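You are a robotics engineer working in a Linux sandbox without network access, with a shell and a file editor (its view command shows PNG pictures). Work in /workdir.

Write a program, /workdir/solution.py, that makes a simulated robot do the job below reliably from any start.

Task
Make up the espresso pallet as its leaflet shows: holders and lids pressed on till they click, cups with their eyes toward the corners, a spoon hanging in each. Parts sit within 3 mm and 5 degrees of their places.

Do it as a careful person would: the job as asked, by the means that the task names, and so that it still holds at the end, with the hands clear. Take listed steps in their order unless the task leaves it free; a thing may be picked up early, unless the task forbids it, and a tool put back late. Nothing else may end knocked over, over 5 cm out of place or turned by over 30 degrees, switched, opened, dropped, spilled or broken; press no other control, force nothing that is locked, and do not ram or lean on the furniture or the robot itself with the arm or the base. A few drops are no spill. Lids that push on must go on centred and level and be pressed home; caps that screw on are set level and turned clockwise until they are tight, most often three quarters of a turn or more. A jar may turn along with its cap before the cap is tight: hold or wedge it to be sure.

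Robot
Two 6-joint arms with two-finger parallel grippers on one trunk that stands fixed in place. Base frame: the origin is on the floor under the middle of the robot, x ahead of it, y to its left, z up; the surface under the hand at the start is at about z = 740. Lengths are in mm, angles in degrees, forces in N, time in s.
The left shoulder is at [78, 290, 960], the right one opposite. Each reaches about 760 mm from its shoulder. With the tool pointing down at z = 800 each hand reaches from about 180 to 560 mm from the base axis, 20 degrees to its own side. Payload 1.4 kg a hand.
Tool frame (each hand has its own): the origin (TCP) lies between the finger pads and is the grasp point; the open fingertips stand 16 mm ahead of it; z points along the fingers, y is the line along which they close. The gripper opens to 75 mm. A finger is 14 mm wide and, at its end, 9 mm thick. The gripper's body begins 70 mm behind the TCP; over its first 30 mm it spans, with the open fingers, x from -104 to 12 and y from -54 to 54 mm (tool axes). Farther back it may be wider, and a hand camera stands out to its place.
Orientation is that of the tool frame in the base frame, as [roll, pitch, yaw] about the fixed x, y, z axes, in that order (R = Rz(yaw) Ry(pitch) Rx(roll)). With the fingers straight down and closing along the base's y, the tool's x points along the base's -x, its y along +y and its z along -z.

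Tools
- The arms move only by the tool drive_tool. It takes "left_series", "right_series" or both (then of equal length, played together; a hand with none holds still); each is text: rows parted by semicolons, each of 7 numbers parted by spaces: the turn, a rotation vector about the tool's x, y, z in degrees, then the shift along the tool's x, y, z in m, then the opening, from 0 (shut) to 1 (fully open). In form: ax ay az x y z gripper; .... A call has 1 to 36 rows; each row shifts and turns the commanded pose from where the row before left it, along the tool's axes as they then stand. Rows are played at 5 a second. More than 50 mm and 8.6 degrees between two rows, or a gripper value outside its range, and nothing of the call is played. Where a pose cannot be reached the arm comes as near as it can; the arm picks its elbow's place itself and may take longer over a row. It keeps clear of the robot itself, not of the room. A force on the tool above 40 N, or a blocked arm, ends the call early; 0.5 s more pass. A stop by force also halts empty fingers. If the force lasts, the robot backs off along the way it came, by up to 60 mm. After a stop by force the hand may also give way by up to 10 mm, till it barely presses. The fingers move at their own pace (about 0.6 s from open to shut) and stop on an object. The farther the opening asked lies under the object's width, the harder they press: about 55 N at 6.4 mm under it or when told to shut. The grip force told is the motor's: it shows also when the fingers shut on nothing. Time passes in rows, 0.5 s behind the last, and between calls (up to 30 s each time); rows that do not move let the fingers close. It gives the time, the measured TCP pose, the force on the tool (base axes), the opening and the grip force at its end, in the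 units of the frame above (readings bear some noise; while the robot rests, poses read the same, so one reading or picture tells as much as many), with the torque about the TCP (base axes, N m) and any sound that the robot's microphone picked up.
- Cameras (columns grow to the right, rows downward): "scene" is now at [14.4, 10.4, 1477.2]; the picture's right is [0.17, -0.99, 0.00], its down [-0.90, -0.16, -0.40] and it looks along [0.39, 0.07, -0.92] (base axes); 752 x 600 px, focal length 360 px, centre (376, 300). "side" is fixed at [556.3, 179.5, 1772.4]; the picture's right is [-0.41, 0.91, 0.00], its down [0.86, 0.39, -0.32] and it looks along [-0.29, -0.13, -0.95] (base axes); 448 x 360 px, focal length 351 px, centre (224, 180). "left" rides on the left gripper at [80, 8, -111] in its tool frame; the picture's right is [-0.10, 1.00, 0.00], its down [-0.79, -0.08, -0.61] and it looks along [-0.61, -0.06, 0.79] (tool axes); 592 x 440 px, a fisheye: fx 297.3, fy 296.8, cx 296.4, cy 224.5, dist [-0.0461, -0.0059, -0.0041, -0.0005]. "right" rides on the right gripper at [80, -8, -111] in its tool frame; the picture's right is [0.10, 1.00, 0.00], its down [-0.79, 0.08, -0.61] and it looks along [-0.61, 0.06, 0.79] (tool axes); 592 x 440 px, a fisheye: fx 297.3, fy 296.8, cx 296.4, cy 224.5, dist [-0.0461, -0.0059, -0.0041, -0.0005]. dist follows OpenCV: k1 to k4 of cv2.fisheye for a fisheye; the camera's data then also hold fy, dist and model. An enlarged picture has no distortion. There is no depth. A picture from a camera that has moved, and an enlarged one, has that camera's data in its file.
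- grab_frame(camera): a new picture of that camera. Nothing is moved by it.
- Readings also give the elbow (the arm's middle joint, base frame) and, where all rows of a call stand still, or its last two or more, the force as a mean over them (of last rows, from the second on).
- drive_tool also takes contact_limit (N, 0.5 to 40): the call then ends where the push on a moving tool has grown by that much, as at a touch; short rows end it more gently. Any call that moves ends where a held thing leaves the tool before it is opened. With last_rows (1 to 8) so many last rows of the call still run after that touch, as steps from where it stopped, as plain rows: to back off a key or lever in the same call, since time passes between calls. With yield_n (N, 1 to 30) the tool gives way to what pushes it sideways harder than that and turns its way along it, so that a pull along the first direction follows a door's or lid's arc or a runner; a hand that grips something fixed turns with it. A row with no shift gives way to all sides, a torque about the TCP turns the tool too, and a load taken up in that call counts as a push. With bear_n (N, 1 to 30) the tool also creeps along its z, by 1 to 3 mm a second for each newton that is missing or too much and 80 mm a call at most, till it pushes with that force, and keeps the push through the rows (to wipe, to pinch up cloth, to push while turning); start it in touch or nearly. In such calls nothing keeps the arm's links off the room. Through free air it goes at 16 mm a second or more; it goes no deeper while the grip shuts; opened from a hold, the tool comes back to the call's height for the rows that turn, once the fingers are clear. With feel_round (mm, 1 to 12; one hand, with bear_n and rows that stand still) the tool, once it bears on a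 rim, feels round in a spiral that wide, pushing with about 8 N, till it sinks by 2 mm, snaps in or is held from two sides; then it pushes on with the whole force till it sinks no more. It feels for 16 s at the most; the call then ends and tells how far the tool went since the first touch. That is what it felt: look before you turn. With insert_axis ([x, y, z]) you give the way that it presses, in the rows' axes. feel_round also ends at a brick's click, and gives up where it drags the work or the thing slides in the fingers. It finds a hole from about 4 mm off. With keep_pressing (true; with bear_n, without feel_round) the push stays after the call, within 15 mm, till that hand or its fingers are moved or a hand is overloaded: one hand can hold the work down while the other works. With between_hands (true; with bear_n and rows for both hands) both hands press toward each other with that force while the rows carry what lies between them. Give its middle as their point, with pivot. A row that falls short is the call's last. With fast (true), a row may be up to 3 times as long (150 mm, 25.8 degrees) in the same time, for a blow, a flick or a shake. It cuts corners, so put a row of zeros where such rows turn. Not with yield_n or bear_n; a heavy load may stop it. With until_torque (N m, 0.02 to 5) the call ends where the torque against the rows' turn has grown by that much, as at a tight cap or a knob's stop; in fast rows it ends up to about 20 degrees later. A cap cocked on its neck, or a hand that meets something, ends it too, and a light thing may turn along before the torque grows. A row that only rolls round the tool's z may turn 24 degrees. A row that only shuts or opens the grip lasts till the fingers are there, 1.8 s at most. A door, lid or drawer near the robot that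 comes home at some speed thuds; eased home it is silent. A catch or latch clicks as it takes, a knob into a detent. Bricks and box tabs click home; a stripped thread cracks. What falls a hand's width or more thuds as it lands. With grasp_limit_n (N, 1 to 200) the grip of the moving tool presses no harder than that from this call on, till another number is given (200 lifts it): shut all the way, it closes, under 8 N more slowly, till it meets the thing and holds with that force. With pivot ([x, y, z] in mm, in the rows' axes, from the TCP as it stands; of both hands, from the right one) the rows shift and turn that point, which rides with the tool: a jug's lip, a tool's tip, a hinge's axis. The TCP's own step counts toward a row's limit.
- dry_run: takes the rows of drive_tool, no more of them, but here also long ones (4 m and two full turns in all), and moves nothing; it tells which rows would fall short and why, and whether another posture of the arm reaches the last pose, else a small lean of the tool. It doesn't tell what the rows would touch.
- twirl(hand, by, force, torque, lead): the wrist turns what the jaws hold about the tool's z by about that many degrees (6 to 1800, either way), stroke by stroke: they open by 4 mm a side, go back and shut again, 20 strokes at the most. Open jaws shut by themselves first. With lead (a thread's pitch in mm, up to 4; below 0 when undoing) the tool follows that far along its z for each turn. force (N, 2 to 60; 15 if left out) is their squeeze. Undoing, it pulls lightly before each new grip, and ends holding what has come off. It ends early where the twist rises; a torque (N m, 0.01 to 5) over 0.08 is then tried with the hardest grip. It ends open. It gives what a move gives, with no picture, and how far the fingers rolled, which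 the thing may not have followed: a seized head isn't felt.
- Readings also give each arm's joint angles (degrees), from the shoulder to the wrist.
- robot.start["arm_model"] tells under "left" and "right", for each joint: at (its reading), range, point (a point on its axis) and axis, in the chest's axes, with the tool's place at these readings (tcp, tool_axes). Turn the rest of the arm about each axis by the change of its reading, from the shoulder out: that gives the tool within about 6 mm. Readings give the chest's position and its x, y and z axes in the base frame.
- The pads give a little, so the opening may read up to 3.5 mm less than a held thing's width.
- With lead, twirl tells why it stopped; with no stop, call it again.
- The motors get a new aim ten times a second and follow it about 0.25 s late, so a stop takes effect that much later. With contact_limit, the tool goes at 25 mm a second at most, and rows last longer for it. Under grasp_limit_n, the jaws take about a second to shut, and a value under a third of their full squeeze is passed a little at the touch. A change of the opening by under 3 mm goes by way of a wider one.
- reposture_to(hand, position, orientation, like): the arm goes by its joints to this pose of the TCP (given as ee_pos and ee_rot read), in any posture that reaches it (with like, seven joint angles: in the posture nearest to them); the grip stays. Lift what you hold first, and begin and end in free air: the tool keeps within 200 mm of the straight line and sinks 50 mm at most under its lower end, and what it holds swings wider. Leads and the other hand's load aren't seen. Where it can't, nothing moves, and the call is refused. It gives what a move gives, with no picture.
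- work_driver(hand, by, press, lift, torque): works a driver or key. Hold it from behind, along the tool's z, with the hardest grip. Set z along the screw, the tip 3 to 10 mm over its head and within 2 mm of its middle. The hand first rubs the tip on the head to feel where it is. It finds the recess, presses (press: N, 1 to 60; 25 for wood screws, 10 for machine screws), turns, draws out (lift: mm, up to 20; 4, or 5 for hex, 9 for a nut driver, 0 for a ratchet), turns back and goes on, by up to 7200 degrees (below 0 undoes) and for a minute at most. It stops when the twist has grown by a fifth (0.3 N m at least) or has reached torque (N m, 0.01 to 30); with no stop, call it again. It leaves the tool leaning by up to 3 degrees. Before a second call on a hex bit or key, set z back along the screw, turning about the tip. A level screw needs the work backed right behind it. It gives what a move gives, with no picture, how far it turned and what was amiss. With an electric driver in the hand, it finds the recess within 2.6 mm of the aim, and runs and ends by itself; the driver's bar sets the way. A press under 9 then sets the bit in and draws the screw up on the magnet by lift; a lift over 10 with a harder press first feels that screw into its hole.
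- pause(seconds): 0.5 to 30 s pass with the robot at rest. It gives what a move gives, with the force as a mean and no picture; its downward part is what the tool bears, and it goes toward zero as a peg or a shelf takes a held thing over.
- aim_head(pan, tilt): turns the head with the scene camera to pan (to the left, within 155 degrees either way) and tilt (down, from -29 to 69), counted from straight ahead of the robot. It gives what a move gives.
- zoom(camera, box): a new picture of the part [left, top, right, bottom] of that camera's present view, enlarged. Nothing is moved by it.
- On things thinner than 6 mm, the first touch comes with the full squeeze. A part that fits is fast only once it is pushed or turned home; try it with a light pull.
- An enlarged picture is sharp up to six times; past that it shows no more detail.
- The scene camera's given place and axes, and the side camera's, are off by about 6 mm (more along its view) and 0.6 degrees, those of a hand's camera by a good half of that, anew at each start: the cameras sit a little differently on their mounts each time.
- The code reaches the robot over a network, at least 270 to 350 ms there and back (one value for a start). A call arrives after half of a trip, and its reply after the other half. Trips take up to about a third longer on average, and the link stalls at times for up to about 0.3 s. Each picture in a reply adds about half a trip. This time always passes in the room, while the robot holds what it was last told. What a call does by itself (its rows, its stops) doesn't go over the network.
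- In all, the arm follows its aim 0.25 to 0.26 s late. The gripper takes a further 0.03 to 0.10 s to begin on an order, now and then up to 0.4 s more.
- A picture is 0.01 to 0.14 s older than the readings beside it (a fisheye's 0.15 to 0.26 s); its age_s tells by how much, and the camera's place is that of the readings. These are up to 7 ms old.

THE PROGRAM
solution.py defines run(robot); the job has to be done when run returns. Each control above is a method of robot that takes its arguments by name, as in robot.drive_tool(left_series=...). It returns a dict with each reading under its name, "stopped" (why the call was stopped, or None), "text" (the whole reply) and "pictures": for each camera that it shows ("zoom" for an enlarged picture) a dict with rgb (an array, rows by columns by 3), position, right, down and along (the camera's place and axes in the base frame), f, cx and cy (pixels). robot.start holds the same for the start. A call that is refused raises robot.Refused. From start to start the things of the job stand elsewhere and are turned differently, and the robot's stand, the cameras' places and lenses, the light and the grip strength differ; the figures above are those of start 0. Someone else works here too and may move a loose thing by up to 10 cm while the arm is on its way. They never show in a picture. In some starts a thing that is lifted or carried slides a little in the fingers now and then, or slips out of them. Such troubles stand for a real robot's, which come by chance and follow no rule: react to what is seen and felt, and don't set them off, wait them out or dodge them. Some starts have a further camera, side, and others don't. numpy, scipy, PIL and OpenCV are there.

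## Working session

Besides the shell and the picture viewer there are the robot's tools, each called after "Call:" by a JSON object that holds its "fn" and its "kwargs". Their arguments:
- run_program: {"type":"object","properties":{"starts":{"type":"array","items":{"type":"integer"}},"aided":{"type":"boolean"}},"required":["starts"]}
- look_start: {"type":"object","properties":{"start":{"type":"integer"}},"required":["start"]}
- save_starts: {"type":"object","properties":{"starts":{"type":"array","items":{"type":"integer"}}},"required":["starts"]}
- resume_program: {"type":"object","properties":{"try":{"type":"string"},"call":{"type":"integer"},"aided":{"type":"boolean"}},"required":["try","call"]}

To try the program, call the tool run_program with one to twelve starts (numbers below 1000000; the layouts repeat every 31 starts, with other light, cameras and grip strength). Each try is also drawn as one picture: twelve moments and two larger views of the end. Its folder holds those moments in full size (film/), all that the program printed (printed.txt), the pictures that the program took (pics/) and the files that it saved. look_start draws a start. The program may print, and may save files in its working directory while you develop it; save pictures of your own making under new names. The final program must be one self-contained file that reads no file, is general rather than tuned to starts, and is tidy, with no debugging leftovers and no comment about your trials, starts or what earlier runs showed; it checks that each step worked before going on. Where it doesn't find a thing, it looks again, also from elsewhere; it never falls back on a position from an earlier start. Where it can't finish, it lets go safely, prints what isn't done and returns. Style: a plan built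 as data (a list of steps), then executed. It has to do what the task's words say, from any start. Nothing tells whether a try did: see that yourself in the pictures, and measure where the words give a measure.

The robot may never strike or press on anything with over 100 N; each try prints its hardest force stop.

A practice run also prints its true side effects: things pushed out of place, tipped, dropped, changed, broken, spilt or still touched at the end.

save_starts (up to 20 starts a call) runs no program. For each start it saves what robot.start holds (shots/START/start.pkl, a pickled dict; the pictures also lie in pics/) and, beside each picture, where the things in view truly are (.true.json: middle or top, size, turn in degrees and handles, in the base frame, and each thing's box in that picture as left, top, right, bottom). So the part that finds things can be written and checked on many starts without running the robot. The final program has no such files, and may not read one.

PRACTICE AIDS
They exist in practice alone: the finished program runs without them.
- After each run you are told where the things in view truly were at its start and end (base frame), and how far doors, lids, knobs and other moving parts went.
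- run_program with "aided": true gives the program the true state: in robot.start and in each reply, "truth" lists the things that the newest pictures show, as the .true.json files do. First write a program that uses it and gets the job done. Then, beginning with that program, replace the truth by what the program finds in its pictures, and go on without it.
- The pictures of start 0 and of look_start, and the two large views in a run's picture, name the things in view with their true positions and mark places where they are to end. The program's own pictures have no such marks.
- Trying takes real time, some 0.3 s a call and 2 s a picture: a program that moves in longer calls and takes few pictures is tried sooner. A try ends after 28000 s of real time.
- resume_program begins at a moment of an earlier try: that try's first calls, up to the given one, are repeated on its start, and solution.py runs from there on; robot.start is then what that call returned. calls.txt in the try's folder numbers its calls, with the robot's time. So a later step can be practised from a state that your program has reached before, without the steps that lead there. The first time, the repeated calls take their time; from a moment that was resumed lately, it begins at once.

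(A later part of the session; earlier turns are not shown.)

```bash
cd /workdir && cat src/d_arm.py src/e_find.py
```

```text
# ---------------------------------------------------------------- the arms

SIDES = {'left': 1, 'right': -1}
SHOULDER = np.array([60.0, 300.0, 960.0])
UPPER_ARM, FOREARM, BEND, WRIST = 264.0, 252.24, 13.76, 74.0
WRIST_TO_TCP = np.array([44.2, 0.0, 166.3])
JOINT_RANGES = np.array([[-148, 173], [-88, 118], [BEND + 9, 175], [-88, 88], [2, 178], [-118, 118]])
ERROR_SIZES = np.array([1.5, 1.5, 1.5, 3, 3, 3, 12, 10, 4, 0.4, 0.4, 0.4])
VIEW_NOISE = np.array([1.2, 1.2, 1.2, 0.3, 0.3, 0.3])
DOWN = np.diag([-1.0, 1.0, -1.0, 1.0])
CAMERA_AT = np.array([80.0, 0.0, -111.0])
FULL_OPENING = 75.0
TIP = 17.5                          # how far the fingers reach beyond the TCP
FINGER = [(16, -4.5, 6.5, 2.6), (2, -16.2, 7.3, 4.4), (-15, -27.2, 8.7, 6.8),
          (-40, -44, 9.5, 16.6), (-72, -80, 11, 24)]            # z, least x, most x, thickness
PALM = Solid(box((-104, 12), (-58, 58), (-105, -68)))


def finger_pieces(side):
    rings = [box((x0, x1), (-0.4 * side, (t - 0.4) * side), (z,)) for z, x0, x1, t in FINGER]
    return [Solid(np.r_[a, b], 'dark' if a[0, 2] > -20 else None, 'finger', 1.5)
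            for a, b in zip(rings, rings[1:])]


FINGERS = {side: finger_pieces(side) for side in (1, -1)}
FINGER_SKIN = np.vstack([
    box(np.linspace(min(-7, np.interp(-z, [-16, 15, 72], [-4.5, -30, -85])), 7 + (16 - z) / 18, 6),
        (0, np.interp(-z, [-16, 15, 72], [8, 9, 22])), (z,)) for z in np.arange(TIP, -72, -7.0)])
HAND_SKIN = np.vstack([
    box(np.linspace(-104, 12, 9), np.linspace(-56, 56, 9), (-70, -100)),
    lathe([(45, z) for z in range(-120, -260, -25)], -44, 0, 14),
    CAMERA_AT + box((-20, 0, 20), (-26, -9, 9, 26), (-25, -5, 15)),
    box((25, 45), (-15, 15), (-115, -140))])


def hand_model(opening):
    return [(solid, shift(y=side * opening / 2)) for side in FINGERS for solid in FINGERS[side]] \
        + placed([PALM])


def hand_skin(opening):
    """Points all over the hand, in the tool's frame."""
    finger = FINGER_SKIN + [0, opening / 2, 0]
    return np.vstack([finger, finger * [1, -1, 1], HAND_SKIN])


def hand_pose(point, heading=0.0, pitch=0.0):
    """Fingers down, the camera looking toward `heading`; `pitch` points the fingers ahead."""
    return standing(*point, heading) @ turn(1, -pitch) @ DOWN


def heading_of(tool):
    return bearing(tool[:3, 1]) - 90


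def forward(side, q):
    return (standing(*SHOULDER * [1, side, 1], -side * q[0]) @ shift(x=20) @ turn(1, q[1])
            @ shift(z=UPPER_ARM) @ turn(1, q[2] - BEND) @ shift(z=FOREARM) @ turn(1, q[3] + BEND)
            @ shift(z=WRIST) @ turn(0, side * (90 - q[4])) @ turn(2, -side * q[5])
            @ shift(*WRIST_TO_TCP))


def inverse(side, pose):
    """The joint angles for a pose of the tool; the elbow is straight where it is too far."""
    x, y, z = pose[:3, 3] - pose[:3, :3] @ WRIST_TO_TCP - SHOULDER * [1, side, 1]
    swing = math.atan2(y, x)
    ahead = math.cos(swing) * pose[0, :3] + math.sin(swing) * pose[1, :3]
    aside = math.cos(swing) * pose[1, :3] - math.sin(swing) * pose[0, :3]
    dip = math.atan2(ahead[2], pose[2, 2]) % (2 * math.pi)
    out, up = math.hypot(x, y) - 20 - WRIST * math.sin(dip), z - WRIST * math.cos(dip)
    cosine = (out ** 2 + up ** 2 - UPPER_ARM ** 2 - FOREARM ** 2) / (2 * UPPER_ARM * FOREARM)
    elbow = math.acos(max(-1, min(1, cosine)))
    shoulder = math.atan2(out, up) - math.atan2(FOREARM * math.sin(elbow),
                                                UPPER_ARM + FOREARM * math.cos(elbow))
    return np.degrees([-side * swing, shoulder, elbow, dip - shoulder - elbow,
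                       side * math.asin(max(-1, min(1, aside[2]))),
                       -side * math.atan2(aside[0], aside[1])]) + [0, 0, BEND, -BEND, 90, 0]


def joint_room(q):
    return np.minimum(q - JOINT_RANGES[:, 0], JOINT_RANGES[:, 1] - q).min()


def body_room(side, pose):
    """How far the hand and wrist keep from the board and from the arm's own foot."""
    balls = apply(pose, [(0, 0, 0), (-44, 0, -85), (-44, 0, -154)])
    board = np.hypot(*np.maximum(balls[:, [0, 2]] - BOARD_EDGE, 0).T) - [20, 90, 115]
    foot = balls - SHOULDER * [1, side, 1]
    foot[:, 2] = np.maximum(foot[:, 2], 0)
    return min(board.min(), (norm(foot, axis=1) - [50, 140, 170]).min())


class Arm:
    """One arm. Poses are true ones: the readings are put right by what calibration found."""

    def __init__(self, robot, name):
        self.robot, self.name, self.side = robot, name, SIDES[name]
        self.errors = np.zeros(12)          # joint offsets, shift of the base, turn of the camera
        self.heard = ''
        self.take(robot.start)
        self.aim = self.read
        self.trail = SAME                   # from the reading to the aim, in free air
        self.opening = self.width
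        self.lens = Picture(robot.start['pictures'][name])
        self.given_mount = inv(self.read) @ self.lens.pose
        self.mount_shift = np.zeros(3)
        self.views = []                     # pairs of a reading and the camera's true pose
        self.load = None

    def take(self, reply):
        roll, pitch, yaw = reply[self.name + '_ee_rot']
        self.read = standing(*reply[self.name + '_ee_pos'], yaw) @ turn(1, pitch) @ turn(0, roll)
        self.width = reply[self.name + '_grip_width']
        self.push = reply[self.name + '_ft_force'][2]
        self.elbow = np.array(reply[self.name + '_elbow'])
        self.listen(reply)

    def listen(self, reply):
        self.heard += ' '.join(re.findall(r'heard: .*', reply.get('text', '')))

    def corrected(self, read, errors):
        nominal = inverse(self.side, read)
        return (shift(*errors[6:9]) @ forward(self.side, nominal + errors[:6])
                @ inv(forward(self.side, nominal)) @ read)

    def mount(self, errors):
        """The camera in the tool's frame; it is turned about the fingertips, which it sees."""
        return (shift(z=8) @ from_twist([0, 0, 0, *errors[9:]]) @ shift(z=-8)
                @ shift(*self.mount_shift) @ self.given_mount)

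    @property
    def pose(self):
        return self.corrected(self.read, self.errors)

    @property
    def heading(self):
        return heading_of(self.pose)

    def joints(self, pose):
        return inverse(self.side, shift(*-self.errors[6:9]) @ pose) - self.errors[:6]

    def as_read(self, pose):
        guess = forward(self.side, self.joints(pose))
        return guess @ inv(self.corrected(guess, self.errors)) @ pose

    def pose_of(self, q):
        return shift(*self.errors[6:9]) @ forward(self.side, q + self.errors[:6])

    def room(self, pose):
        """Degrees left to the nearest end of a joint; below 0 the pose is out of reach."""
        q = self.joints(pose)
        return min(joint_room(q), q[2] + self.errors[2] - JOINT_RANGES[2, 0])

    def body_room(self, pose):
        return body_room(self.side, forward(self.side, self.joints(pose)))

    def nearest(self, pose):
        """Joint angles well within their ranges that come near the pose."""
        return np.clip(self.joints(pose), JOINT_RANGES[:, 0] + 4, JOINT_RANGES[:, 1] - 4)

    def swing(self, start, end):
        """Poses on the way that the joints take from one pose to another."""
        a, b = self.nearest(start), self.nearest(end)
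        return [self.pose_of(q) for q in np.linspace(a, b, 2 + int(abs(b - a).max() / 4))]

    def reaches(self, pose):
        """Asks the robot whether its own body is in the way of that pose."""
        ahead = hand_pose((400, 200 * self.side, 950))
        aims = [self.as_read(p) for p in self.swing(self.pose, ahead)[::6] + [ahead]
                + self.swing(ahead, pose)[::6] + [pose]]
        rows = self.series(aims, 1000, 180)
        text = self.robot.dry_run(**{self.name + '_series': ';'.join(rows)})['text']
        return not re.search(rf'short: row [\d, ]*\b{len(rows)} ', text)

    def series(self, aims, mm, degrees):
        """The rows that lead through the aims."""
        rows, last = [], self.aim
        for aim in aims:
            whole, start = to_twist(inv(last) @ aim), last
            count = max(1, math.ceil(max(norm(whole[:3]) / mm, norm(whole[3:]) / degrees)))
            for i in range(1, count + 1):
                then = between(start, aim, i / count)
                step, last = to_twist(inv(last) @ then), then
                numbers = [*step[3:], *step[:3] / 1000, min(1, self.opening / FULL_OPENING)]
                rows.append(' '.join(f'{number:.6f}' for number in numbers))
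        return rows

    def drive(self, aims, mm=45.0, degrees=8.0, **options):
        """Plays a motion. Returns why it ended early, or None."""
        rows, start = self.series(aims, mm, degrees), self.aim
        self.aim = aims[-1]
        for i in range(0, len(rows), 36):
            try:
                reply = self.robot.drive_tool(**{self.name + '_series': ';'.join(rows[i:i + 36])}, **options)
            except self.robot.Refused as refusal:
                self.aim = self.read
                raise Trouble(f'a motion was refused: {refusal}') from refusal
            self.take(reply)
            reason = reply['stopped'] or ('out of reach' in reply['text'] and 'out of reach')
            if reason and "row's line" in reason:
                line = (self.aim - start)[:3, 3]
                self.aim = between(start, self.aim, (self.read - start)[:3, 3] @ line / (line @ line))
            elif reason:
                self.aim = self.read
            if reason:
                return reason
        return None

    def go(self, aims, mm=45.0, degrees=8.0):
        """Goes through free air, comes to rest, and notes how far the soft joints trail."""
        near = norm(to_twist(inv(self.aim) @ aims[-1])) < 45
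        reason = self.drive(aims + aims[-1:], mm, degrees)
        if reason:
            raise Trouble(f'the {self.name} arm was stopped: {reason}')
        self.trail = between(self.trail, inv(self.read) @ self.aim, 0.5 if near else 1)

    def follow(self, poses):
        self.go([self.as_read(pose) for pose in poses])
        if norm(to_twist(self.trail)) > 8:
            self.aim, self.trail = self.read, SAME
        self.settle(poses[-1], 5, tries=1)

    def aim_for(self, pose):
        return self.as_read(pose) @ self.trail

    def step_to(self, pose):
        self.go([self.aim_for(pose)], 11, 4)

    def lift(self, height):
        self.step_to(raised(self.pose, height))

    def settle(self, pose, within, tries=2):
        """Goes to a pose near by, unless it is there."""
        for _ in range(tries):
            miss = to_twist(inv(self.pose) @ pose)
            if max(norm(miss[:3]), norm(miss[3:])) > within:
                self.step_to(pose)

    def wait(self):
        self.take(self.robot.pause(seconds=0.5))

    def set_opening(self, opening, **options):
        self.opening = opening
        return self.drive([self.aim], **options)

    def hiders(self):
        """The hand, as it stands in the camera's way."""
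        return moved(hand_model(self.width), self.pose)

    def limbs(self):
        """The whole arm, roughly, as it stands in the head's way."""
        joints = [SHOULDER * [1, self.side, 1], self.elbow, *apply(self.pose, [-WRIST_TO_TCP, (0, 0, -50)])]
        cube = box(*[(-75, 75)] * 3)
        return placed([Solid(np.r_[a + cube, b + cube]) for a, b in zip(joints, joints[1:])])

    def holds(self):
        """Whether the fingers are as far apart as on what they should hold."""
        return self.load is not None and -6 < self.width - self.load.kind.width < 4

    def find_fingers(self, picture):
        """Learns where the camera sits, from the open fingers in its picture."""
        picture.pose = self.mount(self.errors)
        fit = picture.fit(hand_model(self.width), np.eye(4), (4, 4, 4, 0.01, 0.01, 0.01), reach=6)
        picture.pose = self.pose @ inv(fit.pose) @ picture.pose
        return self.mount_shift - fit.pose[:3, 3], fit.score

    def calibrate(self, camera):
        """Takes in one more true pose of the camera, and finds the errors that suit them all."""
        self.views.append((self.read, camera))

        def misses(errors):
            mount = self.mount(errors)
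            return np.concatenate([errors / ERROR_SIZES] + [
                to_twist(inv(self.corrected(read, errors)) @ seen @ inv(mount)) / VIEW_NOISE
                for read, seen in self.views])

        self.errors = least_squares(misses, self.errors, loss='soft_l1', f_scale=2, max_nfev=15).x

    def look(self, points=None, size=0.0):
        """A picture of the hand's camera: all of it, or enlarged round the points."""
        self.lens.pose = self.pose @ self.mount(self.errors)
        frame = None if points is None else frame_round(self.lens, points, size)
        if frame and frame[2] - frame[0] < 400:
            reply, name = self.robot.zoom(camera=self.name, box=frame), 'zoom'
        else:
            reply, name = self.robot.grab_frame(camera=self.name), self.name
        self.listen(reply)
        picture = Picture(reply['pictures'][name])
        self.read = picture.pose @ inv(self.given_mount)
        picture.pose = self.pose @ self.mount(self.errors)
        return picture


def frame_round(picture, points, size):
    """The square of the picture that shows the points with `size` mm to spare."""
    points = np.atleast_2d(points)
    pixels = picture.project(points)
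    half = np.ptp(pixels, axis=0).max() / 2 + size * picture.scale_at(points.mean(0))
    half = np.clip(half, 50, picture.size.min() / 2)
    middle = np.clip((pixels.min(0) + pixels.max(0)) / 2, half, picture.size - half)
    return [int(value) for value in (*(middle - half), *(middle + half))]


# ---------------------------------------------------------------- finding things in pictures

def grid(reach, step):
    ticks = np.arange(-round(reach / step), round(reach / step) + 1) * step
    return box(ticks, ticks, (0,))


def best_shift(picture, model, guesses, reach, hiders=(), axes=np.eye(3)):
    """Of the guesses, each shifted by up to `reach` along two axes, the one that fits best."""
    step = max(1.0, reach / 12)
    offsets = grid(reach, step) @ axes
    gap = max(1.5, 0.8 * step * picture.scale_at(guesses[0][:3, 3]))
    scores = np.array([picture.scan(model, guess, offsets, hiders, gap) for guess in guesses])
    i, j = np.unravel_index(np.argmax(scores - 0.02 * norm(offsets, axis=1) / reach), scores.shape)
    return shift(*offsets[j]) @ guesses[i]


def turns_of(pose, angles):
    return [pose @ turn(2, angle) for angle in angles]


def leans(angles):
    return [turn(1, angle) for angle in angles]


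def locate(picture, model, guess, frame, reach, doubt, hiders, variants=(SAME,)):
    """Fits a model that may be `reach` from the guess any way, and turned in `frame` as the variants are."""
    view = unit(frame[:3, 3] - picture.pose[:3, 3])
    across = unit(np.cross(view, picture.pose[:3, 1]))
    fits = []
    for variant in variants:
        guesses = [shift(*depth * reach * view) @ frame @ variant @ inv(frame) @ guess
                   for depth in ((0, -0.5, 0.5) if reach > 10 else (0,))]
        pose = best_shift(picture, model, guesses, reach, hiders, np.array([across, np.cross(view, across), view]))
        for width in (5, 2.5) if reach > 10 else (2.5,):
            fit = picture.fit(model, pose, doubt, hiders, width, pose @ inv(guess) @ frame)
            pose = fit.pose
        fits.append(fit)
    return max(fits, key=lambda fit: fit.matched / (fit.matched + 6) * fit.score)


def best_turn(picture, kind, pose, span, hiders=()):
    """The pose, turned by up to `span` to where the marks fit best."""
    gap = max(1.5, 0.8 * picture.scale_at(pose[:3, 3]))
    return max(turns_of(pose, np.arange(-span, span + 1, 3.0)),
               key=lambda p: picture.scan(kind.marks_alone, p, np.zeros((1, 3)), hiders, gap)[0])


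def fit_turn(picture, kind, pose, span, hiders):
    """The pose, turned just as the marks show; None where too little of them is to be seen."""
    near = best_turn(picture, kind, pose, span, hiders)
    fit = picture.fit(kind.marks_alone, near, (0.4, 0.4, 0.01, 0.01, 0.01, 4), hiders, 1.5, near)
    if fit.score < 0.55 or fit.matched < 24 or fit.spread[5] > 1.6:
        return None
    return pose @ turn(2, yaw_of(inv(pose) @ fit.pose))


def candidates(picture, model, yaws, spots, step):
    """Those of the spots, `step` apart, where the model may stand; best first."""
    spots = spots[picture.shows(picture.project(spots))]
    tiles = np.unique(spots // 200, axis=0, return_inverse=True)[1].ravel()
    found = []
    for tile in range(tiles.max(initial=-1) + 1):
        here = spots[tiles == tile]
        middle = here.mean(0)
        gap = max(1.5, 0.7 * step * picture.scale_at(middle))
        for yaw in yaws:
            scores = picture.scan(model, standing(*middle, yaw), here - middle, gap=gap, samples=44)
            found += [(scores[i], standing(*here[i], yaw)) for i in np.argsort(-scores)[:120]
                      if scores[i] > 0.3]
    kept = []
    for _, pose in sorted(found, key=lambda item: -item[0]):
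        if len(kept) < 16 and all(apart(pose, other) > 35 for other in kept):
            kept.append(pose)
    return kept


def fit_standing(picture, kind, model, guess, reach, hiders):
    """Fits a part that stands level, up to `reach` from the guess and turned any way."""
    pose = best_shift(picture, model, turns_of(guess, (0,) if kind.marks else (0, -2, 2, -4, 4)), reach, hiders)
    fit = picture.fit(model, pose, (4, 4, 15, 0.01, 0.01, 0.01 if kind.marks else 4), hiders,
                      max(2.5, kind.radius / 25))
    if kind.marks and fit.matched:
        pose = best_turn(picture, kind, fit.pose, kind.period / 2, hiders)
        fit.pose = picture.fit(kind.whole, pose, (1, 1, 1, 0.01, 0.01, 3), hiders, 1.5).pose
    return fit


class Head:
    """The scene camera."""

    def __init__(self, robot):
        self.robot = robot
        self.lens = Picture(robot.start['pictures']['scene'])
        self.error = np.eye(4)

    def look(self, points=None, size=0.0):
        if points is None:
            data = self.robot.grab_frame(camera='scene')['pictures']['scene']
        else:
            data = self.robot.zoom(camera='scene',
                                   box=frame_round(self.lens, points, size))['pictures']['zoom']
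        picture = Picture(data)
        picture.pose = self.lens.pose = self.error @ picture.pose
        picture.blank(BOARD[0][0])
        return picture
```

```bash
cd /workdir && cat src/f_bench.py src/g_plan.py
```

```text
# ---------------------------------------------------------------- what is on the bench

def set_down(pose, height, eye=None):
    """The pose, brought to that height: along the line of sight from `eye`, or straight."""
    way = np.array([0, 0, 1.0]) if eye is None else pose[:3, 3] - eye
    return shift(*way * (height - pose[2, 3]) / way[2]) @ pose


class Bench:
    """All that is known of the things on the bench."""

    def __init__(self, robot):
        self.head = Head(robot)
        self.things = [Part(kind) for kind in (PLATE, HOLDER, CUP, LID, LEAFLET, RACK)
                       for _ in range(kind.count)]
        self.plate, rack = self.things[0], self.things[-1]
        self.things += [Part(SPOON, slot, rack) for slot in RACK_SLOTS]
        self.board = BOARD
        self.table = None           # planes round the space that is known to be over the table

    @property
    def parts(self):
        """The things whose places are known."""
        return [part for part in self.things if not part.root.lost]

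    @property
    def loose(self):
        return [part for part in self.parts if part.base is None and part.kind is not LEAFLET]

    def all_of(self, kind):
        return [part for part in self.parts if part.kind is kind]

    def obstacles(self, *but):
        return self.board + bulk_of(part for part in self.things if part not in but)

    def group_of(self, part):
        """The part and all that it carries."""
        return [part] + [member for other in self.things if other.base is part
                         for member in self.group_of(other)]

    def model_of(self, part, pieces):
        """The pieces of that name (see Kind) of the part and of all that it carries."""
        return [piece for member in self.group_of(part)
                for piece in moved(getattr(member.kind, pieces), inv(part.pose) @ member.pose)]

    def level(self):
        """Stands the things on the table again: a tilt or height seen last was the arm's own."""
        for part in self.loose:
            part.pose = levelled(part.pose, part.kind.foot)

    def free_spots(self, part, step):
        """Places within the arms' reach where a lost part could stand."""
        kind = part.kind
        spots = grid(900, step) + [0, 0, kind.foot]
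        spots = spots[spots[:, 0] > BOARD_EDGE[0]]
        if kind.count == 1 and part.offset is not SAME:
            spots = spots[norm(spots[:, :2] - part.pose[:2, 3], axis=1) < 150]
        if kind is PLATE:
            return spots[norm(spots[:, :2], axis=1) < 620]
        spots = spots[norm(spots[:, :2] - self.plate.pose[:2, 3], axis=1) < 560]
        return spots[gaps(spots + [0, 0, 5], bulk_of(self.parts)) > 12]

    def search(self, viewer, hiders=()):
        """Looks for all that is lost, with the head's camera or a hand's."""
        for kind in (PLATE, HOLDER, CUP, LID, LEAFLET, RACK):
            wanted = [part for part in self.things if part.kind is kind and part.lost]
            if wanted and (kind is PLATE or not self.plate.lost):
                self.search_for(wanted, viewer, list(hiders))

    def search_for(self, wanted, viewer, hiders):
        """Looks for lost parts of one kind, and takes in what bears a close look."""
        kind = wanted[0].kind
        step, half = max(3.5, kind.radius / 24), min(kind.period / 2, 90)
        spots = self.free_spots(wanted[0], step)
        picture = viewer.look(spots[::50]) if kind in (PLATE, RACK) else viewer.look()
        yaws = [0] if kind.marks else yaw_of(wanted[0].pose) + np.arange(-half, half, 6.0)
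        for guess in candidates(picture, self.model_of(wanted[0], 'rough'), yaws, spots, step):
            if not wanted or (kind is LEAFLET and not self.faces_plate(guess)):
                continue
            close = viewer.look(apply(guess, [0, 0, kind.middle]), kind.radius + 15)
            fit = fit_standing(close, kind, self.model_of(wanted[0], 'body'), guess, 2.5 * step,
                               self.board + bulk_of(self.parts) + hiders)
            if fit.score > 0.45 and fit.matched > 35 and apart(fit.pose, guess) < 6 * step:
                eye = close.pose[:3, 3]
                if kind is PLATE and viewer is self.head and self.table is None:
                    self.head.error = raised(self.head.error, kind.foot - fit.pose[2, 3])
                    eye = None
                wanted.pop().rest(set_down(fit.pose, kind.foot, eye), None)

    def faces_plate(self, leaflet):
        x, y, _ = apply(inv(leaflet), self.plate.pose[:3, 3])
        inside = gaps(np.array([part.middle for part in self.parts]), moved(LEAFLET.bulk, leaflet)) < 0
        return x < -100 and abs(y) < 250 and not inside.any()

    def learn_table(self):
        """The table is taken to go as far as the things stand."""
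        feet = [part.pose[:3, 3] for part in self.loose] + list(apply(self.plate.pose, PLATE.skin))
        self.table = ConvexHull(np.vstack([box((x,), (y,), (0, 1000)) for x, y, _ in feet])).equations

    def call_roll(self, viewer, hiders):
        """Marks as lost what should be in view but is not there. Returns whether all was there."""
        picture, before = viewer.look(), len(self.parts)
        for part in self.loose:
            model, hiding = self.model_of(part, 'body'), hiders + self.obstacles(*self.group_of(part))
            whole = len(picture.outline(model, part.pose)[0])
            if (not picture.shows(picture.project(part.middle), 40)
                    or norm(part.middle - picture.pose[:3, 3]) > (1000 if viewer is self.head else 420)
                    or len(picture.outline(model, part.pose, hiding)[0]) < max(30, 0.6 * whole)):
                continue
            part.lost = not (self.shows(picture, part, model, hiding) or self.shows(
                viewer.look(part.middle, part.kind.radius + 30), part, model, hiding))
        return len(self.parts) == before

    @staticmethod
    def shows(picture, part, model, hiders):
        fit = locate(picture, model, part.pose, shift(*part.middle), 16, (5, 5, 5, 1, 1, 1), hiders)
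        return fit.score > 0.5


# ---------------------------------------------------------------- grasps and ways

HOVER = 36.0                        # the hand looks from this far over a grasp
PITCHES = (0, 8, -8, 16, -16, 24, -24, 31, 38, 45, 49, 53)
LOOKOUT = shift(x=-15, z=-115)      # the tool, from the middle of a thing that it looks over
LIFTS = {HOLDER: 30.0, CUP: 42.0, LID: 32.0, SPOON: 82.0}       # to come clear of a seat
DROPS = (0, 8, 15, 22, 29)          # a spoon may be let go this far over its seat
SAFE = 20.0                         # kept from all things on the way


@functools.cache
def grasp_of(kind, heading, pitch):
    """The tool in the part's frame, with the part's axis between the fingertips."""
    across = 1 + 8 * math.sin(math.radians(pitch))
    if kind is SPOON:
        return hand_pose((0, 0, 0), heading, pitch) @ shift(z=-TIP - kind.tips)
    return hand_pose((0, 0, kind.tips), heading, pitch) @ shift(x=-across, z=-TIP)


def headings_of(kind):
    if kind is SPOON:
        return (0, 180)
    return [h for h in range(0, 360, 15) if kind is not CUP or abs(wrap(h, 180)) <= 45]


def opening_for(kind):
    return min(FULL_OPENING, kind.width + (9 if kind is SPOON else 18))


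def loose_opening(kind):
    return kind.width + (6 if kind is SPOON else 10)


def nearby(solids, pose):
    return [(solid, at) for solid, at in solids
            if norm(apply(at, solid.middle)[:2] - pose[:2, 3]) < solid.radius + 260]


@dataclass
class Move:
    """One arm takes a part with this grasp, and sets it at `offset` on `base`."""
    arm: Arm
    part: Part
    heading: float
    pitch: float
    base: Part
    offset: np.ndarray
    drop: float = 0.0               # how far over its seat it is let go
    cost: float = 0.0

    @property
    def grasp(self):
        return grasp_of(self.part.kind, self.heading, self.pitch)

    @property
    def goal(self):
        return self.offset if self.base is None else self.base.pose @ self.offset

    def tools(self):
        """Where the tool is to take the part, and where it is to leave it."""
        return self.part.pose @ self.grasp, raised(self.goal, self.drop) @ self.grasp


class Planner:
    """Chooses arms, grasps and ways that keep clear of the bench's things."""

    def __init__(self, bench, arms):
        self.bench, self.arms = bench, arms
        self.shunned = []           # (arm, tool pose, cost) where something did not work

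    def strain(self, arm, tool, lift):
        """How awkward it is to hold the tool there and to lift it; inf where it cannot."""
        room = arm.room(tool)
        if room > 4:
            room = min(room, arm.room(raised(tool, lift)) + 2)
        body = arm.body_room(tool) if room > 4 else -np.inf
        if body < -8:
            return np.inf
        return 20 / room + max(0, 20 - body) / 8 + sum(
            cost for other, pose, cost in self.shunned if other is arm and norm(to_twist(inv(pose) @ tool)) < 12)

    def squeeze(self, kind, tool, opening, solids):
        """How tight it is for the hand there; inf where it would touch something."""
        skin = hand_skin(opening)
        points, near = apply(raised(tool, 0 if kind is SPOON else 5), skin), skin[:, 2] > -25
        gap = gaps(points, solids, 20.0)
        least = min(gap[near].min() + (2 if kind is SPOON else 0), gap[~near].min() - 5,
                    points[~near, 2].min() - TABLE - 5)
        return 8 / least if least > 2.5 else np.inf

    def grasps(self, kind, start, solids):
        """The ways to take a part that stands at `start`: (cost, arm, heading, pitch), best first."""
        found = []
        solids = nearby(solids, start) + moved(kind.bulk[1:] if kind is CUP else [], start)
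        for arm, heading, pitch in itertools.product(self.arms, headings_of(kind), PITCHES):
            tool = start @ grasp_of(kind, heading, pitch)
            cost = self.strain(arm, tool, max(HOVER, LIFTS[kind]))
            if cost < np.inf:
                cost += self.squeeze(kind, tool, opening_for(kind), solids) + abs(pitch - 4) / 14
                cost += 3 * (kind is CUP and abs(wrap(heading)) < 90)
            if cost < np.inf:
                found.append((cost, arm, heading, pitch))
        return sorted(found, key=lambda item: item[0])

    def best_move(self, part, grasps, base, offset, solids, limit=np.inf):
        """The best move of a part to a place with one of the grasps, or None."""
        kind, best = part.kind, None
        goal = offset if base is None else base.pose @ offset
        solids = nearby(solids, goal)
        for (first, arm, heading, pitch), angle in itertools.product(grasps, range(0, 360, kind.period)):
            if first + 1 >= limit:
                break
            tool = goal @ turn(2, angle) @ grasp_of(kind, heading, pitch)
            hidden = kind is SPOON and (heading + angle) % 360 == 0 and base in self.bench.all_of(CUP)
            cost = first + hidden + self.strain(arm, tool, LIFTS[kind])
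            if cost + 0.5 < limit:
                tight, drop = min((self.squeeze(kind, raised(tool, drop), loose_opening(kind), solids)
                                   + drop / 12, drop) for drop in (DROPS if kind is SPOON else (0,)))
                if cost + tight < limit:
                    limit = cost + tight
                    best = Move(arm, part, heading, pitch, base, offset @ turn(2, angle), drop, limit)
        return best

    def clearings(self, part):
        """Free places on the table, within easy reach."""
        bench = self.bench
        spots = grid(700, 25) + [0, 0, TABLE]
        spots = spots[(spots @ bench.table[:, :3].T + bench.table[:, 3]).max(1) < 0]
        room = gaps(spots + [0, 0, 12], bench.obstacles(part), 85.0)
        reach = np.hypot(spots[:, 0] - SHOULDER[0], abs(spots[:, 1]) - SHOULDER[1])
        awkward = abs(reach - 370) / 4 + abs(spots[:, 1]) / 20 - room
        chosen = []
        for i in np.argsort(awkward):
            if room[i] > part.kind.radius + 14 and spots[i, 0] > 260 and len(chosen) < 6 \
                    and all(norm(spots[i] - other) > 60 for other in chosen):
                chosen.append(spots[i])
        return chosen

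    def rests(self, part):
        """Places where the part may be set down on its way: (base, offset)."""
        if part.kind is SPOON:
            slots = [(cup, EYE @ shift(z=HANG)) for cup in self.bench.all_of(CUP)]
            slots = [(rack, slot) for rack in self.bench.all_of(RACK) for slot in RACK_SLOTS] + slots
            return [(base, slot) for base, slot in slots
                    if all(apart(base.pose @ slot, spoon.pose) > 15 for spoon in self.bench.all_of(SPOON))]
        return [(None, standing(*spot, yaw)) for spot in self.clearings(part)
                for yaw in np.arange(0, part.kind.period, 30)]

    def hardship(self, parts, goal, solids):
        """How hard it would be to bring the parts straight to the goal, all told."""
        moves = [self.best_move(part, self.grasps(part.kind, part.pose, solids), None, goal, solids)
                 for part in parts]
        return sum(move.cost if move else 100 for move in moves)

    def next_move(self, parts, base, offset):
        """The move that brings one of the parts to the place, or else nearer to it."""
        best, least, grasps = None, np.inf, {}
        for part in parts:
            solids = self.bench.obstacles(part)
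            grasps[part] = self.grasps(part.kind, part.pose, solids)
            best = self.best_move(part, grasps[part], base, offset, solids, least) or best
            least = best.cost if best else least
        if least < 11:
            return best
        part = min(parts, key=lambda p: grasps[p][0][0] if grasps[p] else np.inf)
        solids = self.bench.obstacles(part)
        for rest in self.rests(part):
            move = self.best_move(part, grasps[part], *rest, solids, least - 6)
            onward = move and self.best_move(part, self.grasps(part.kind, move.goal, solids), base, offset,
                                             solids, least - move.cost - 3)
            if onward:
                best, least = move, move.cost + onward.cost + 3
            if least < 13:
                break
        return best

    def lookout(self, arm, part, heading):
        """A pose high over the part, near that heading, that shows a cup's eye and how a spoon leans in it."""
        cup = next((p for p in (part, part.base) if p and p.kind is CUP), None)
        solids, skin = nearby(self.bench.obstacles(), part.pose), hand_skin(FULL_OPENING)
        views = []
        for swing, pitch in itertools.product(range(-180, 180, 30), (0, 12, 25, 40, 55)):
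            tool = hand_pose(part.middle, heading + swing, pitch) @ LOOKOUT
            tool = raised(tool, max(0, TABLE + 125 - tool[2, 3]))
            cost = self.strain(arm, tool, 0) + abs(swing) / 70 + abs(pitch - 25 * (part.kind is SPOON)) / 15
            if cup:
                behind = math.cos(math.radians(heading + swing - yaw_of(cup.pose)))
                cost += 6 * abs(behind + 0.2) if part.kind is SPOON else max(0, behind - 0.2) * (4 + pitch / 6)
            views.append((cost, tool))
        return next((tool for cost, tool in sorted(views, key=lambda view: view[0])
                     if cost < np.inf and gaps(apply(tool, skin), solids).min() > 12), None)

    def way(self, arm, goal):
        """Poses that lead up, across and down to the goal."""
        start, load = arm.pose, arm.load
        skin = hand_skin(max(arm.opening, arm.width))
        if load:
            skin = np.vstack([skin, apply(load.offset, load.kind.skin)])
        solids = self.bench.obstacles(load)

        def gap(pose):
            points = apply(pose, skin)
            return min(gaps(points, solids).min(), points[:, 2].min() - TABLE, arm.body_room(pose) + 5)

        ways = []
        for height in min(start[2, 3], goal[2, 3]) + np.array([0, 25, 50, 80, 110, 150, 190]):
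            for inward in (0, 1):
                tops = [raised(pose, max(0, height - pose[2, 3])) for pose in (start, goal)]
                across = arm.swing(*tops)
                if inward:
                    middle = hand_pose((330, np.mean([top[1, 3] for top in tops]), height), -20 * arm.side)
                    across = arm.swing(tops[0], middle) + arm.swing(middle, tops[1])
                least = min(gap(pose) for pose in across)
                up = [between(start, across[0], share) for share in (0.3, 0.6, 1)]
                down = [between(across[-1], goal, share) for share in (0.4, 0.7, 1)]
                for end, poses in ((start, up), (goal, down)):
                    tightest = min(gap(pose) for pose in poses)
                    if tightest < min(gap(end), SAFE) - 4:
                        least = min(least, tightest)
                ways.append((least, up + across + across[-1:] + down))
                if least >= SAFE:
                    return ways[-1][1]
        least, poses = max(ways, key=lambda item: item[0])
        if least < 4:
            raise Trouble(f'no clear way for the {arm.name} arm')
        return poses
```

```bash
cd /workdir && cat src/h_work.py
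```

```text
# ---------------------------------------------------------------- seeing from close by

class Eyes:
    """Finds parts, standing or held, with a hand's camera."""

    def __init__(self, bench):
        self.bench = bench

    def take_bearings(self, arm, picture):
        """Finds where the camera is among the things, and so how far the arm's readings are off."""
        eye = picture.pose[:3, 3]
        near = [part for part in self.bench.parts if part.kind in (PLATE, HOLDER, CUP, LID)
                and norm(part.middle - eye) < 420]
        if not near:
            return
        frame = shift(*picture.on_level(picture.centre - [0, 120], TABLE))
        model = [piece for part in near for piece in moved(part.kind.body, inv(frame) @ part.pose)]
        hiders = arm.hiders() + self.bench.board
        pose = best_shift(picture, model, turns_of(frame, (0, -3, 3, -6, 6)),
                          48 if len(arm.views) < 2 else 24, hiders)
        for reach in (14, 6):
            fit = picture.fit(model, pose, (15, 15, 15, 4, 4, 4), hiders, reach)
            pose = fit.pose
        if fit.score > 0.5 and fit.matched > 100:
            arm.calibrate(frame @ inv(pose) @ picture.pose)

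    def sight(self, arm, part, reach, focus=None, afresh=False):
        """Finds a part anew, and before it what it stands on. Returns whether it was seen.

        With `afresh` it is not taken for granted that the part sits as it should.
        """
        kind, focus = part.kind, part.middle if focus is None else focus
        if part.base is None:
            size, tilt = (80, 1.5) if kind in (PLATE, RACK) else (kind.radius + reach + 4, 0.7)
            turns = turns_of(SAME, (0, -3.5, 3.5) if kind is RACK and reach > 10 else (0,))
            part.lost = not self.refit(arm, part, arm.look(focus, size), shift(*focus), reach,
                                       (5, 5, 5, tilt, tilt, 2), afresh, turns)
            if part.lost:
                raise Trouble(f'the {kind.name} is not where it was')
            return True
        self.sight(arm, part.base, reach, focus)
        picture, give = arm.look(part.middle, kind.radius + 8), 2.0 if afresh else 0.2
        if kind is not SPOON:
            return self.refit(arm, part, picture, shift(*part.middle), 4, (2, 2, give, give, give, 2), afresh)
        if afresh:
            part.offset = part.seat
        mouth = part.pose @ shift(z=-HANG)
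        if afresh:
            return self.refit(arm, part, picture, mouth, 5, (1, 1, 2, 1.5, 2, 2), True, leans((0, -4, 4, -8, 8)))
        return self.refit(arm, part, picture, mouth, 1, (0.4, 0.7, 0.6, 0.7, 0.3, 1), False)

    def refit(self, arm, part, picture, frame, reach, doubt, afresh, variants=(SAME,)):
        """Fits the part, with all that it carries, to the picture. Returns whether it is there."""
        kind, bench = part.kind, self.bench
        hiders = arm.hiders() + bench.obstacles(*bench.group_of(part))
        doubt = (*doubt[:5], 0.01) if kind.marks else doubt
        fit = locate(picture, bench.model_of(part, 'body'), part.pose, frame, reach, doubt, hiders, variants)
        if fit.score < 0.5 or fit.matched < 20:
            return False
        pose = self.turned(picture, kind, fit.pose, arm.hiders() + bench.obstacles(part), afresh)
        part.pose = picture.fit(bench.model_of(part, 'whole'), pose, np.minimum(doubt, 2), hiders, 1.5,
                                frame).pose
        return True

    @staticmethod
    def turned(picture, kind, pose, hiders, afresh):
        """The pose, turned as the part's marks show, if they do."""
        for span in (12, kind.period / 2)[:1 + afresh] if kind.marks else ():
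            found = fit_turn(picture, kind, pose, span, hiders)
            if found is not None:
                return found
        return pose

    def stays(self, arm, part, focus):
        """Whether the part still stands where it did."""
        hiders = arm.hiders() + self.bench.obstacles(*self.bench.group_of(part))
        return self.bench.shows(arm.look(focus, 80), part, self.bench.model_of(part, 'body'), hiders)

    def sight_load(self, arm, give=0.3):
        """Finds how the part lies in the fingers; `give` is how far off that may be, if it has not slid."""
        part, kind = arm.load, arm.load.kind
        if not arm.holds():
            raise Trouble(f'the {kind.name} has left the fingers')
        picture = arm.look(part.middle, kind.radius + 12)
        hiders = arm.hiders() + self.bench.obstacles(part)
        frame = standing(*apply(arm.pose, [0, 0, 10]), arm.heading)
        steady, free = give * np.array([1, 0.5, 1, 0.4, 1, 0.01]), (4, 1, 4, 2, 5, 0.01)
        fit = picture.fit(kind.body, part.pose, steady, hiders, 2.5, frame)
        other = fit if fit.score > 0.95 else locate(picture, kind.body, part.pose, frame, 10, free, hiders,
                                                    leans(range(-25, 26, 5)))
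        slid = other.score > fit.score + 0.05 and other.matched > fit.matched
        fit = other if slid else fit
        if fit.score < 0.45 or fit.matched < 20:
            raise Trouble(f'the {kind.name} does not lie in the fingers as it should')
        pose = self.turned(picture, kind, fit.pose, hiders, slid and kind is not CUP)
        part.pose = picture.fit(kind.whole, pose, np.minimum(free if slid else steady, 2), hiders, 1.5,
                                frame).pose


# ---------------------------------------------------------------- picking up and setting down

CLEAR = {HOLDER: 9.0, CUP: 24.0, LID: 15.0, SPOON: 60.0}        # just over its seat's highest point
THREADED = 46.0                     # a spoon this far over its seat has its tip in the slot
NUDGES = ((0, 0), (0, 0), (-1.7, 0), (1.7, 0), (-3.2, 0), (3.2, 0))
TOUCH, PRESS = 7.0, 28.0            # N: for a touch, and the most for a snap


class Hands:
    """Moves the arms, and the parts with them."""

    def __init__(self, robot, bench):
        self.bench, self.eyes = bench, Eyes(bench)
        self.arms = [Arm(robot, name) for name in SIDES]
        self.planner = Planner(bench, self.arms)
        self.way_back = None        # the move that returns the held part to where it was

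    def park(self, arm):
        aside = hand_pose((260, 470 * arm.side, 1000), 20 * arm.side)
        if apart(arm.pose, aside) > 40:
            arm.follow(self.planner.way(arm, aside))

    def travel(self, arm, goal):
        for other in self.arms:
            if other is not arm:
                self.park(other)
        arm.follow(self.planner.way(arm, goal))

    def limbs(self):
        return [piece for arm in self.arms for piece in arm.limbs()]

    def calibrate(self, arm):
        """Looks at the bench from several sides to learn how far the arm's readings are off."""
        bench = self.bench
        middle = bench.plate.pose[:3, 3]
        own = np.mean([part.middle for part in bench.parts if part.kind in (HOLDER, CUP, LID)
                       and (part.middle[1] - middle[1]) * arm.side > 0] or [middle], 0)
        shifts = []
        for point, swing, pitch, height in ((middle, 0, 5, 930), (middle, 70, 5, 900), (own, 60, 10, 920),
                                            (own, 0, 30, 930), (own, -65, 0, 900), (middle, -70, -5, 900)):
            heading = bearing(point - SHOULDER * [1, arm.side, 1]) + swing
            view = hand_pose((max(point[0], 320), point[1], height), heading, pitch)
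            self.travel(arm, arm.pose_of(arm.nearest(view)))
            picture = arm.look()
            found, score = arm.find_fingers(picture)
            if score > 0.5:
                shifts.append(found)
                arm.mount_shift = np.median(shifts, 0)
            picture.pose = arm.pose @ arm.mount(arm.errors)
            self.eyes.take_bearings(arm, picture)
        if len(arm.views) < 3:
            raise Trouble(f'the {arm.name} camera does not show the bench as it should')

    def pick(self, move):
        arm, part, kind, base = move.arm, move.part, move.part.kind, move.part.base
        arm.opening = opening_for(kind)
        self.travel(arm, raised(part.pose @ move.grasp, HOVER))
        for reach, height, within in ((12, 12, 2), (4, 0, 1.3)):
            if not self.eyes.sight(arm, part, reach) and height:
                raise Trouble(f'the {kind.name} is not to be seen')
            tool = part.pose @ move.grasp
            arm.settle(raised(tool, arm.pose[2, 3] - tool[2, 3]), 2.5, tries=1)
            arm.settle(raised(tool, height), within)
        self.way_back = replace(move, base=base, offset=part.seat if base else part.offset, drop=0)
        arm.set_opening(0)
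        if not -5 < arm.width - kind.width < 3:
            raise Trouble(f'the fingers missed the {kind.name}')
        start, tool = part.pose, arm.pose
        part.rest(start, arm)
        part.offset = shift(y=-part.offset[1, 3]) @ part.offset
        arm.load, part.handled = part, True
        arm.step_to(shift(*start[:3, 2] * LIFTS[kind]) @ tool)
        if base and not self.eyes.stays(arm, base, start[:3, 3]):
            arm.drive([arm.aim_for(tool)], 5, contact_limit=20)
            self.let_go(arm, start, base)
            raise Trouble(f'the {kind.name} does not come out of the {base.kind.name}')
        self.eyes.sight_load(arm, 1 if kind is SPOON else 3)

    def line_up(self, move, nudge):
        """Brings the held part just over its place, by sight."""
        arm, part, kind = move.arm, move.part, move.part.kind
        foot = shift(z=-SPOON_TIP) if kind is SPOON else SAME
        for look in range(4):
            if not self.eyes.sight(arm, move.base, 4 if look else 14, move.goal[:3, 3]):
                raise Trouble(f'the {move.base.kind.name} is not as it was')
            self.eyes.sight_load(arm)
            self.check_room(move)
            over = move.goal @ shift(*nudge, CLEAR[kind])
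            miss = to_twist(inv(over @ foot) @ part.pose @ foot)
            tool = over @ inv(part.offset)
            if miss[2] > 3:
                arm.settle(raised(tool, miss[2]), 2.5, tries=1)
            arm.step_to(raised(tool, 2 * (miss[2] > 8)))
            if norm(miss[:2]) < 1.6 and abs(miss[2]) < 4.5 and norm(miss[3:]) < 1.3:
                return

    def check_room(self, move):
        """Makes sure that the hand can still go down with the part, as that now lies in it."""
        arm, part = move.arm, move.part
        tool = raised(move.goal, move.drop) @ inv(part.offset)
        points = apply(tool, hand_skin(loose_opening(part.kind)))
        if arm.room(tool) < 0.5 or gaps(points, nearby(self.bench.obstacles(part), tool)).min() < -1.5:
            raise Trouble(f'the hand has no room with the {part.kind.name} lying so in it')

    def lower(self, move, end, step=2.0, force=TOUCH):
        """Lowers the part step by step till it bears, snaps or is `end` over its place. Returns its height.

        Only the upward force counts: that along a stretched arm is mostly the joints' friction.
        """
        arm, part = move.arm, move.part
        for _ in range(30):
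            height = part.pose[2, 3] - move.goal[2, 3]
            if not arm.holds():
                raise Trouble(f'the {part.kind.name} has left the fingers')
            if 'snap' in arm.heard or height < end + 0.7 or arm.push > (force if height < 8.5 else TOUCH):
                break
            arm.drive([raised(arm.aim, -min(step, height - end))], 4)
        if arm.push > TOUCH / 2:
            arm.drive([arm.aim_for(arm.pose)], 2)
        return height

    def touch_down(self, move, depth):
        """Goes down in one run, to `depth` under the part's place at the most, till something is felt."""
        arm = move.arm
        arm.drive([raised(arm.aim, move.goal[2, 3] - depth - move.part.pose[2, 3])], 3, contact_limit=TOUCH)

    def thread(self, move):
        """Feels a spoon's tip into its slot, looks whether it went in, and lowers it on."""
        arm, part, base = move.arm, move.part, move.base
        if self.lower(move, THREADED, 1.6) > THREADED + 2.5:
            return False
        before = base.offset
        seen = self.eyes.sight(arm, base, 4, move.goal[:3, 3])
        if not seen or (base.kind is CUP and apart(before, base.offset) > 2.5):
            base.offset = before
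            return False
        self.eyes.sight_load(arm)
        x, y, _ = apply(inv(move.goal) @ part.pose, [0, 0, -SPOON_TIP])
        return abs(x) < 5 and abs(y) < 5.5 and self.lower(move, move.drop + 1, 8) < max(move.drop + 4, 20)

    def seat(self, move):
        """Takes the part down into its place. Returns whether it went home."""
        arm, kind = move.arm, move.part.kind
        arm.heard = ''
        if kind is SPOON:
            return self.thread(move)
        self.touch_down(move, 5)
        if kind is CUP:
            return self.lower(move, 1) < 5
        self.lower(move, -5, force=PRESS)
        return 'snap' in arm.heard

    def set_down(self, move):
        arm, part, kind = move.arm, move.part, move.part.kind
        self.travel(arm, raised(move.goal, LIFTS[kind]) @ inv(part.offset))
        if move.base is None:
            self.eyes.sight_load(arm)
            arm.settle(raised(move.goal, 20) @ inv(part.offset), 2)
            arm.heard = ''
            self.touch_down(move, 15)
            self.lower(move, -15)
            return self.let_go(arm, levelled(part.pose, TABLE), None)
        for nudge in NUDGES if kind is SPOON else [(0, 0)] * 3:
            self.line_up(move, nudge)
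            if self.seat(move):
                self.let_go(arm, move.goal, move.base)
                part.seat, part.fast = move.offset, arm.heard.rfind('snap') > arm.heard.rfind('pop')
                return None
            arm.lift(move.goal[2, 3] + CLEAR[kind] + 3 - part.pose[2, 3])
        raise Trouble(f'the {kind.name} does not go home')

    def let_go(self, arm, pose, base):
        part, arm.load = arm.load, None
        arm.set_opening(loose_opening(part.kind))
        part.rest(pose, base)
        arm.lift(HOVER)

    def lay_down(self, arm):
        """Leaves whatever the hand holds on a free place of the table, however it lies in the fingers."""
        part = arm.load
        lowest = apply(arm.pose, np.r_[hand_skin(arm.width), apply(part.offset, part.kind.skin)])[:, 2].min()
        tools = [shift(*spot - [*part.middle[:2], lowest - 30]) @ arm.pose for spot in self.planner.clearings(part)]
        self.travel(arm, max(tools, key=arm.room, default=arm.pose))
        arm.drive([raised(arm.aim, -50)], 3, contact_limit=7)
        self.let_go(arm, levelled(part.pose, TABLE), None)
        part.lost = True

    def empty(self, arm):
        """Gets the hand free and clear, whatever it was about."""
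        arm.wait()
        part = arm.load
        if arm.holds():
            try:
                self.set_down(self.way_back)
            except Trouble:
                arm.wait()
        if arm.holds():
            self.lay_down(arm)
        elif arm.load:
            arm.load = None
            part.rest(levelled(part.pose, TABLE), None)
            part.lost = True
        if arm.opening == 0:
            arm.set_opening(min(FULL_OPENING, arm.width + 10))
        self.park(arm)
```

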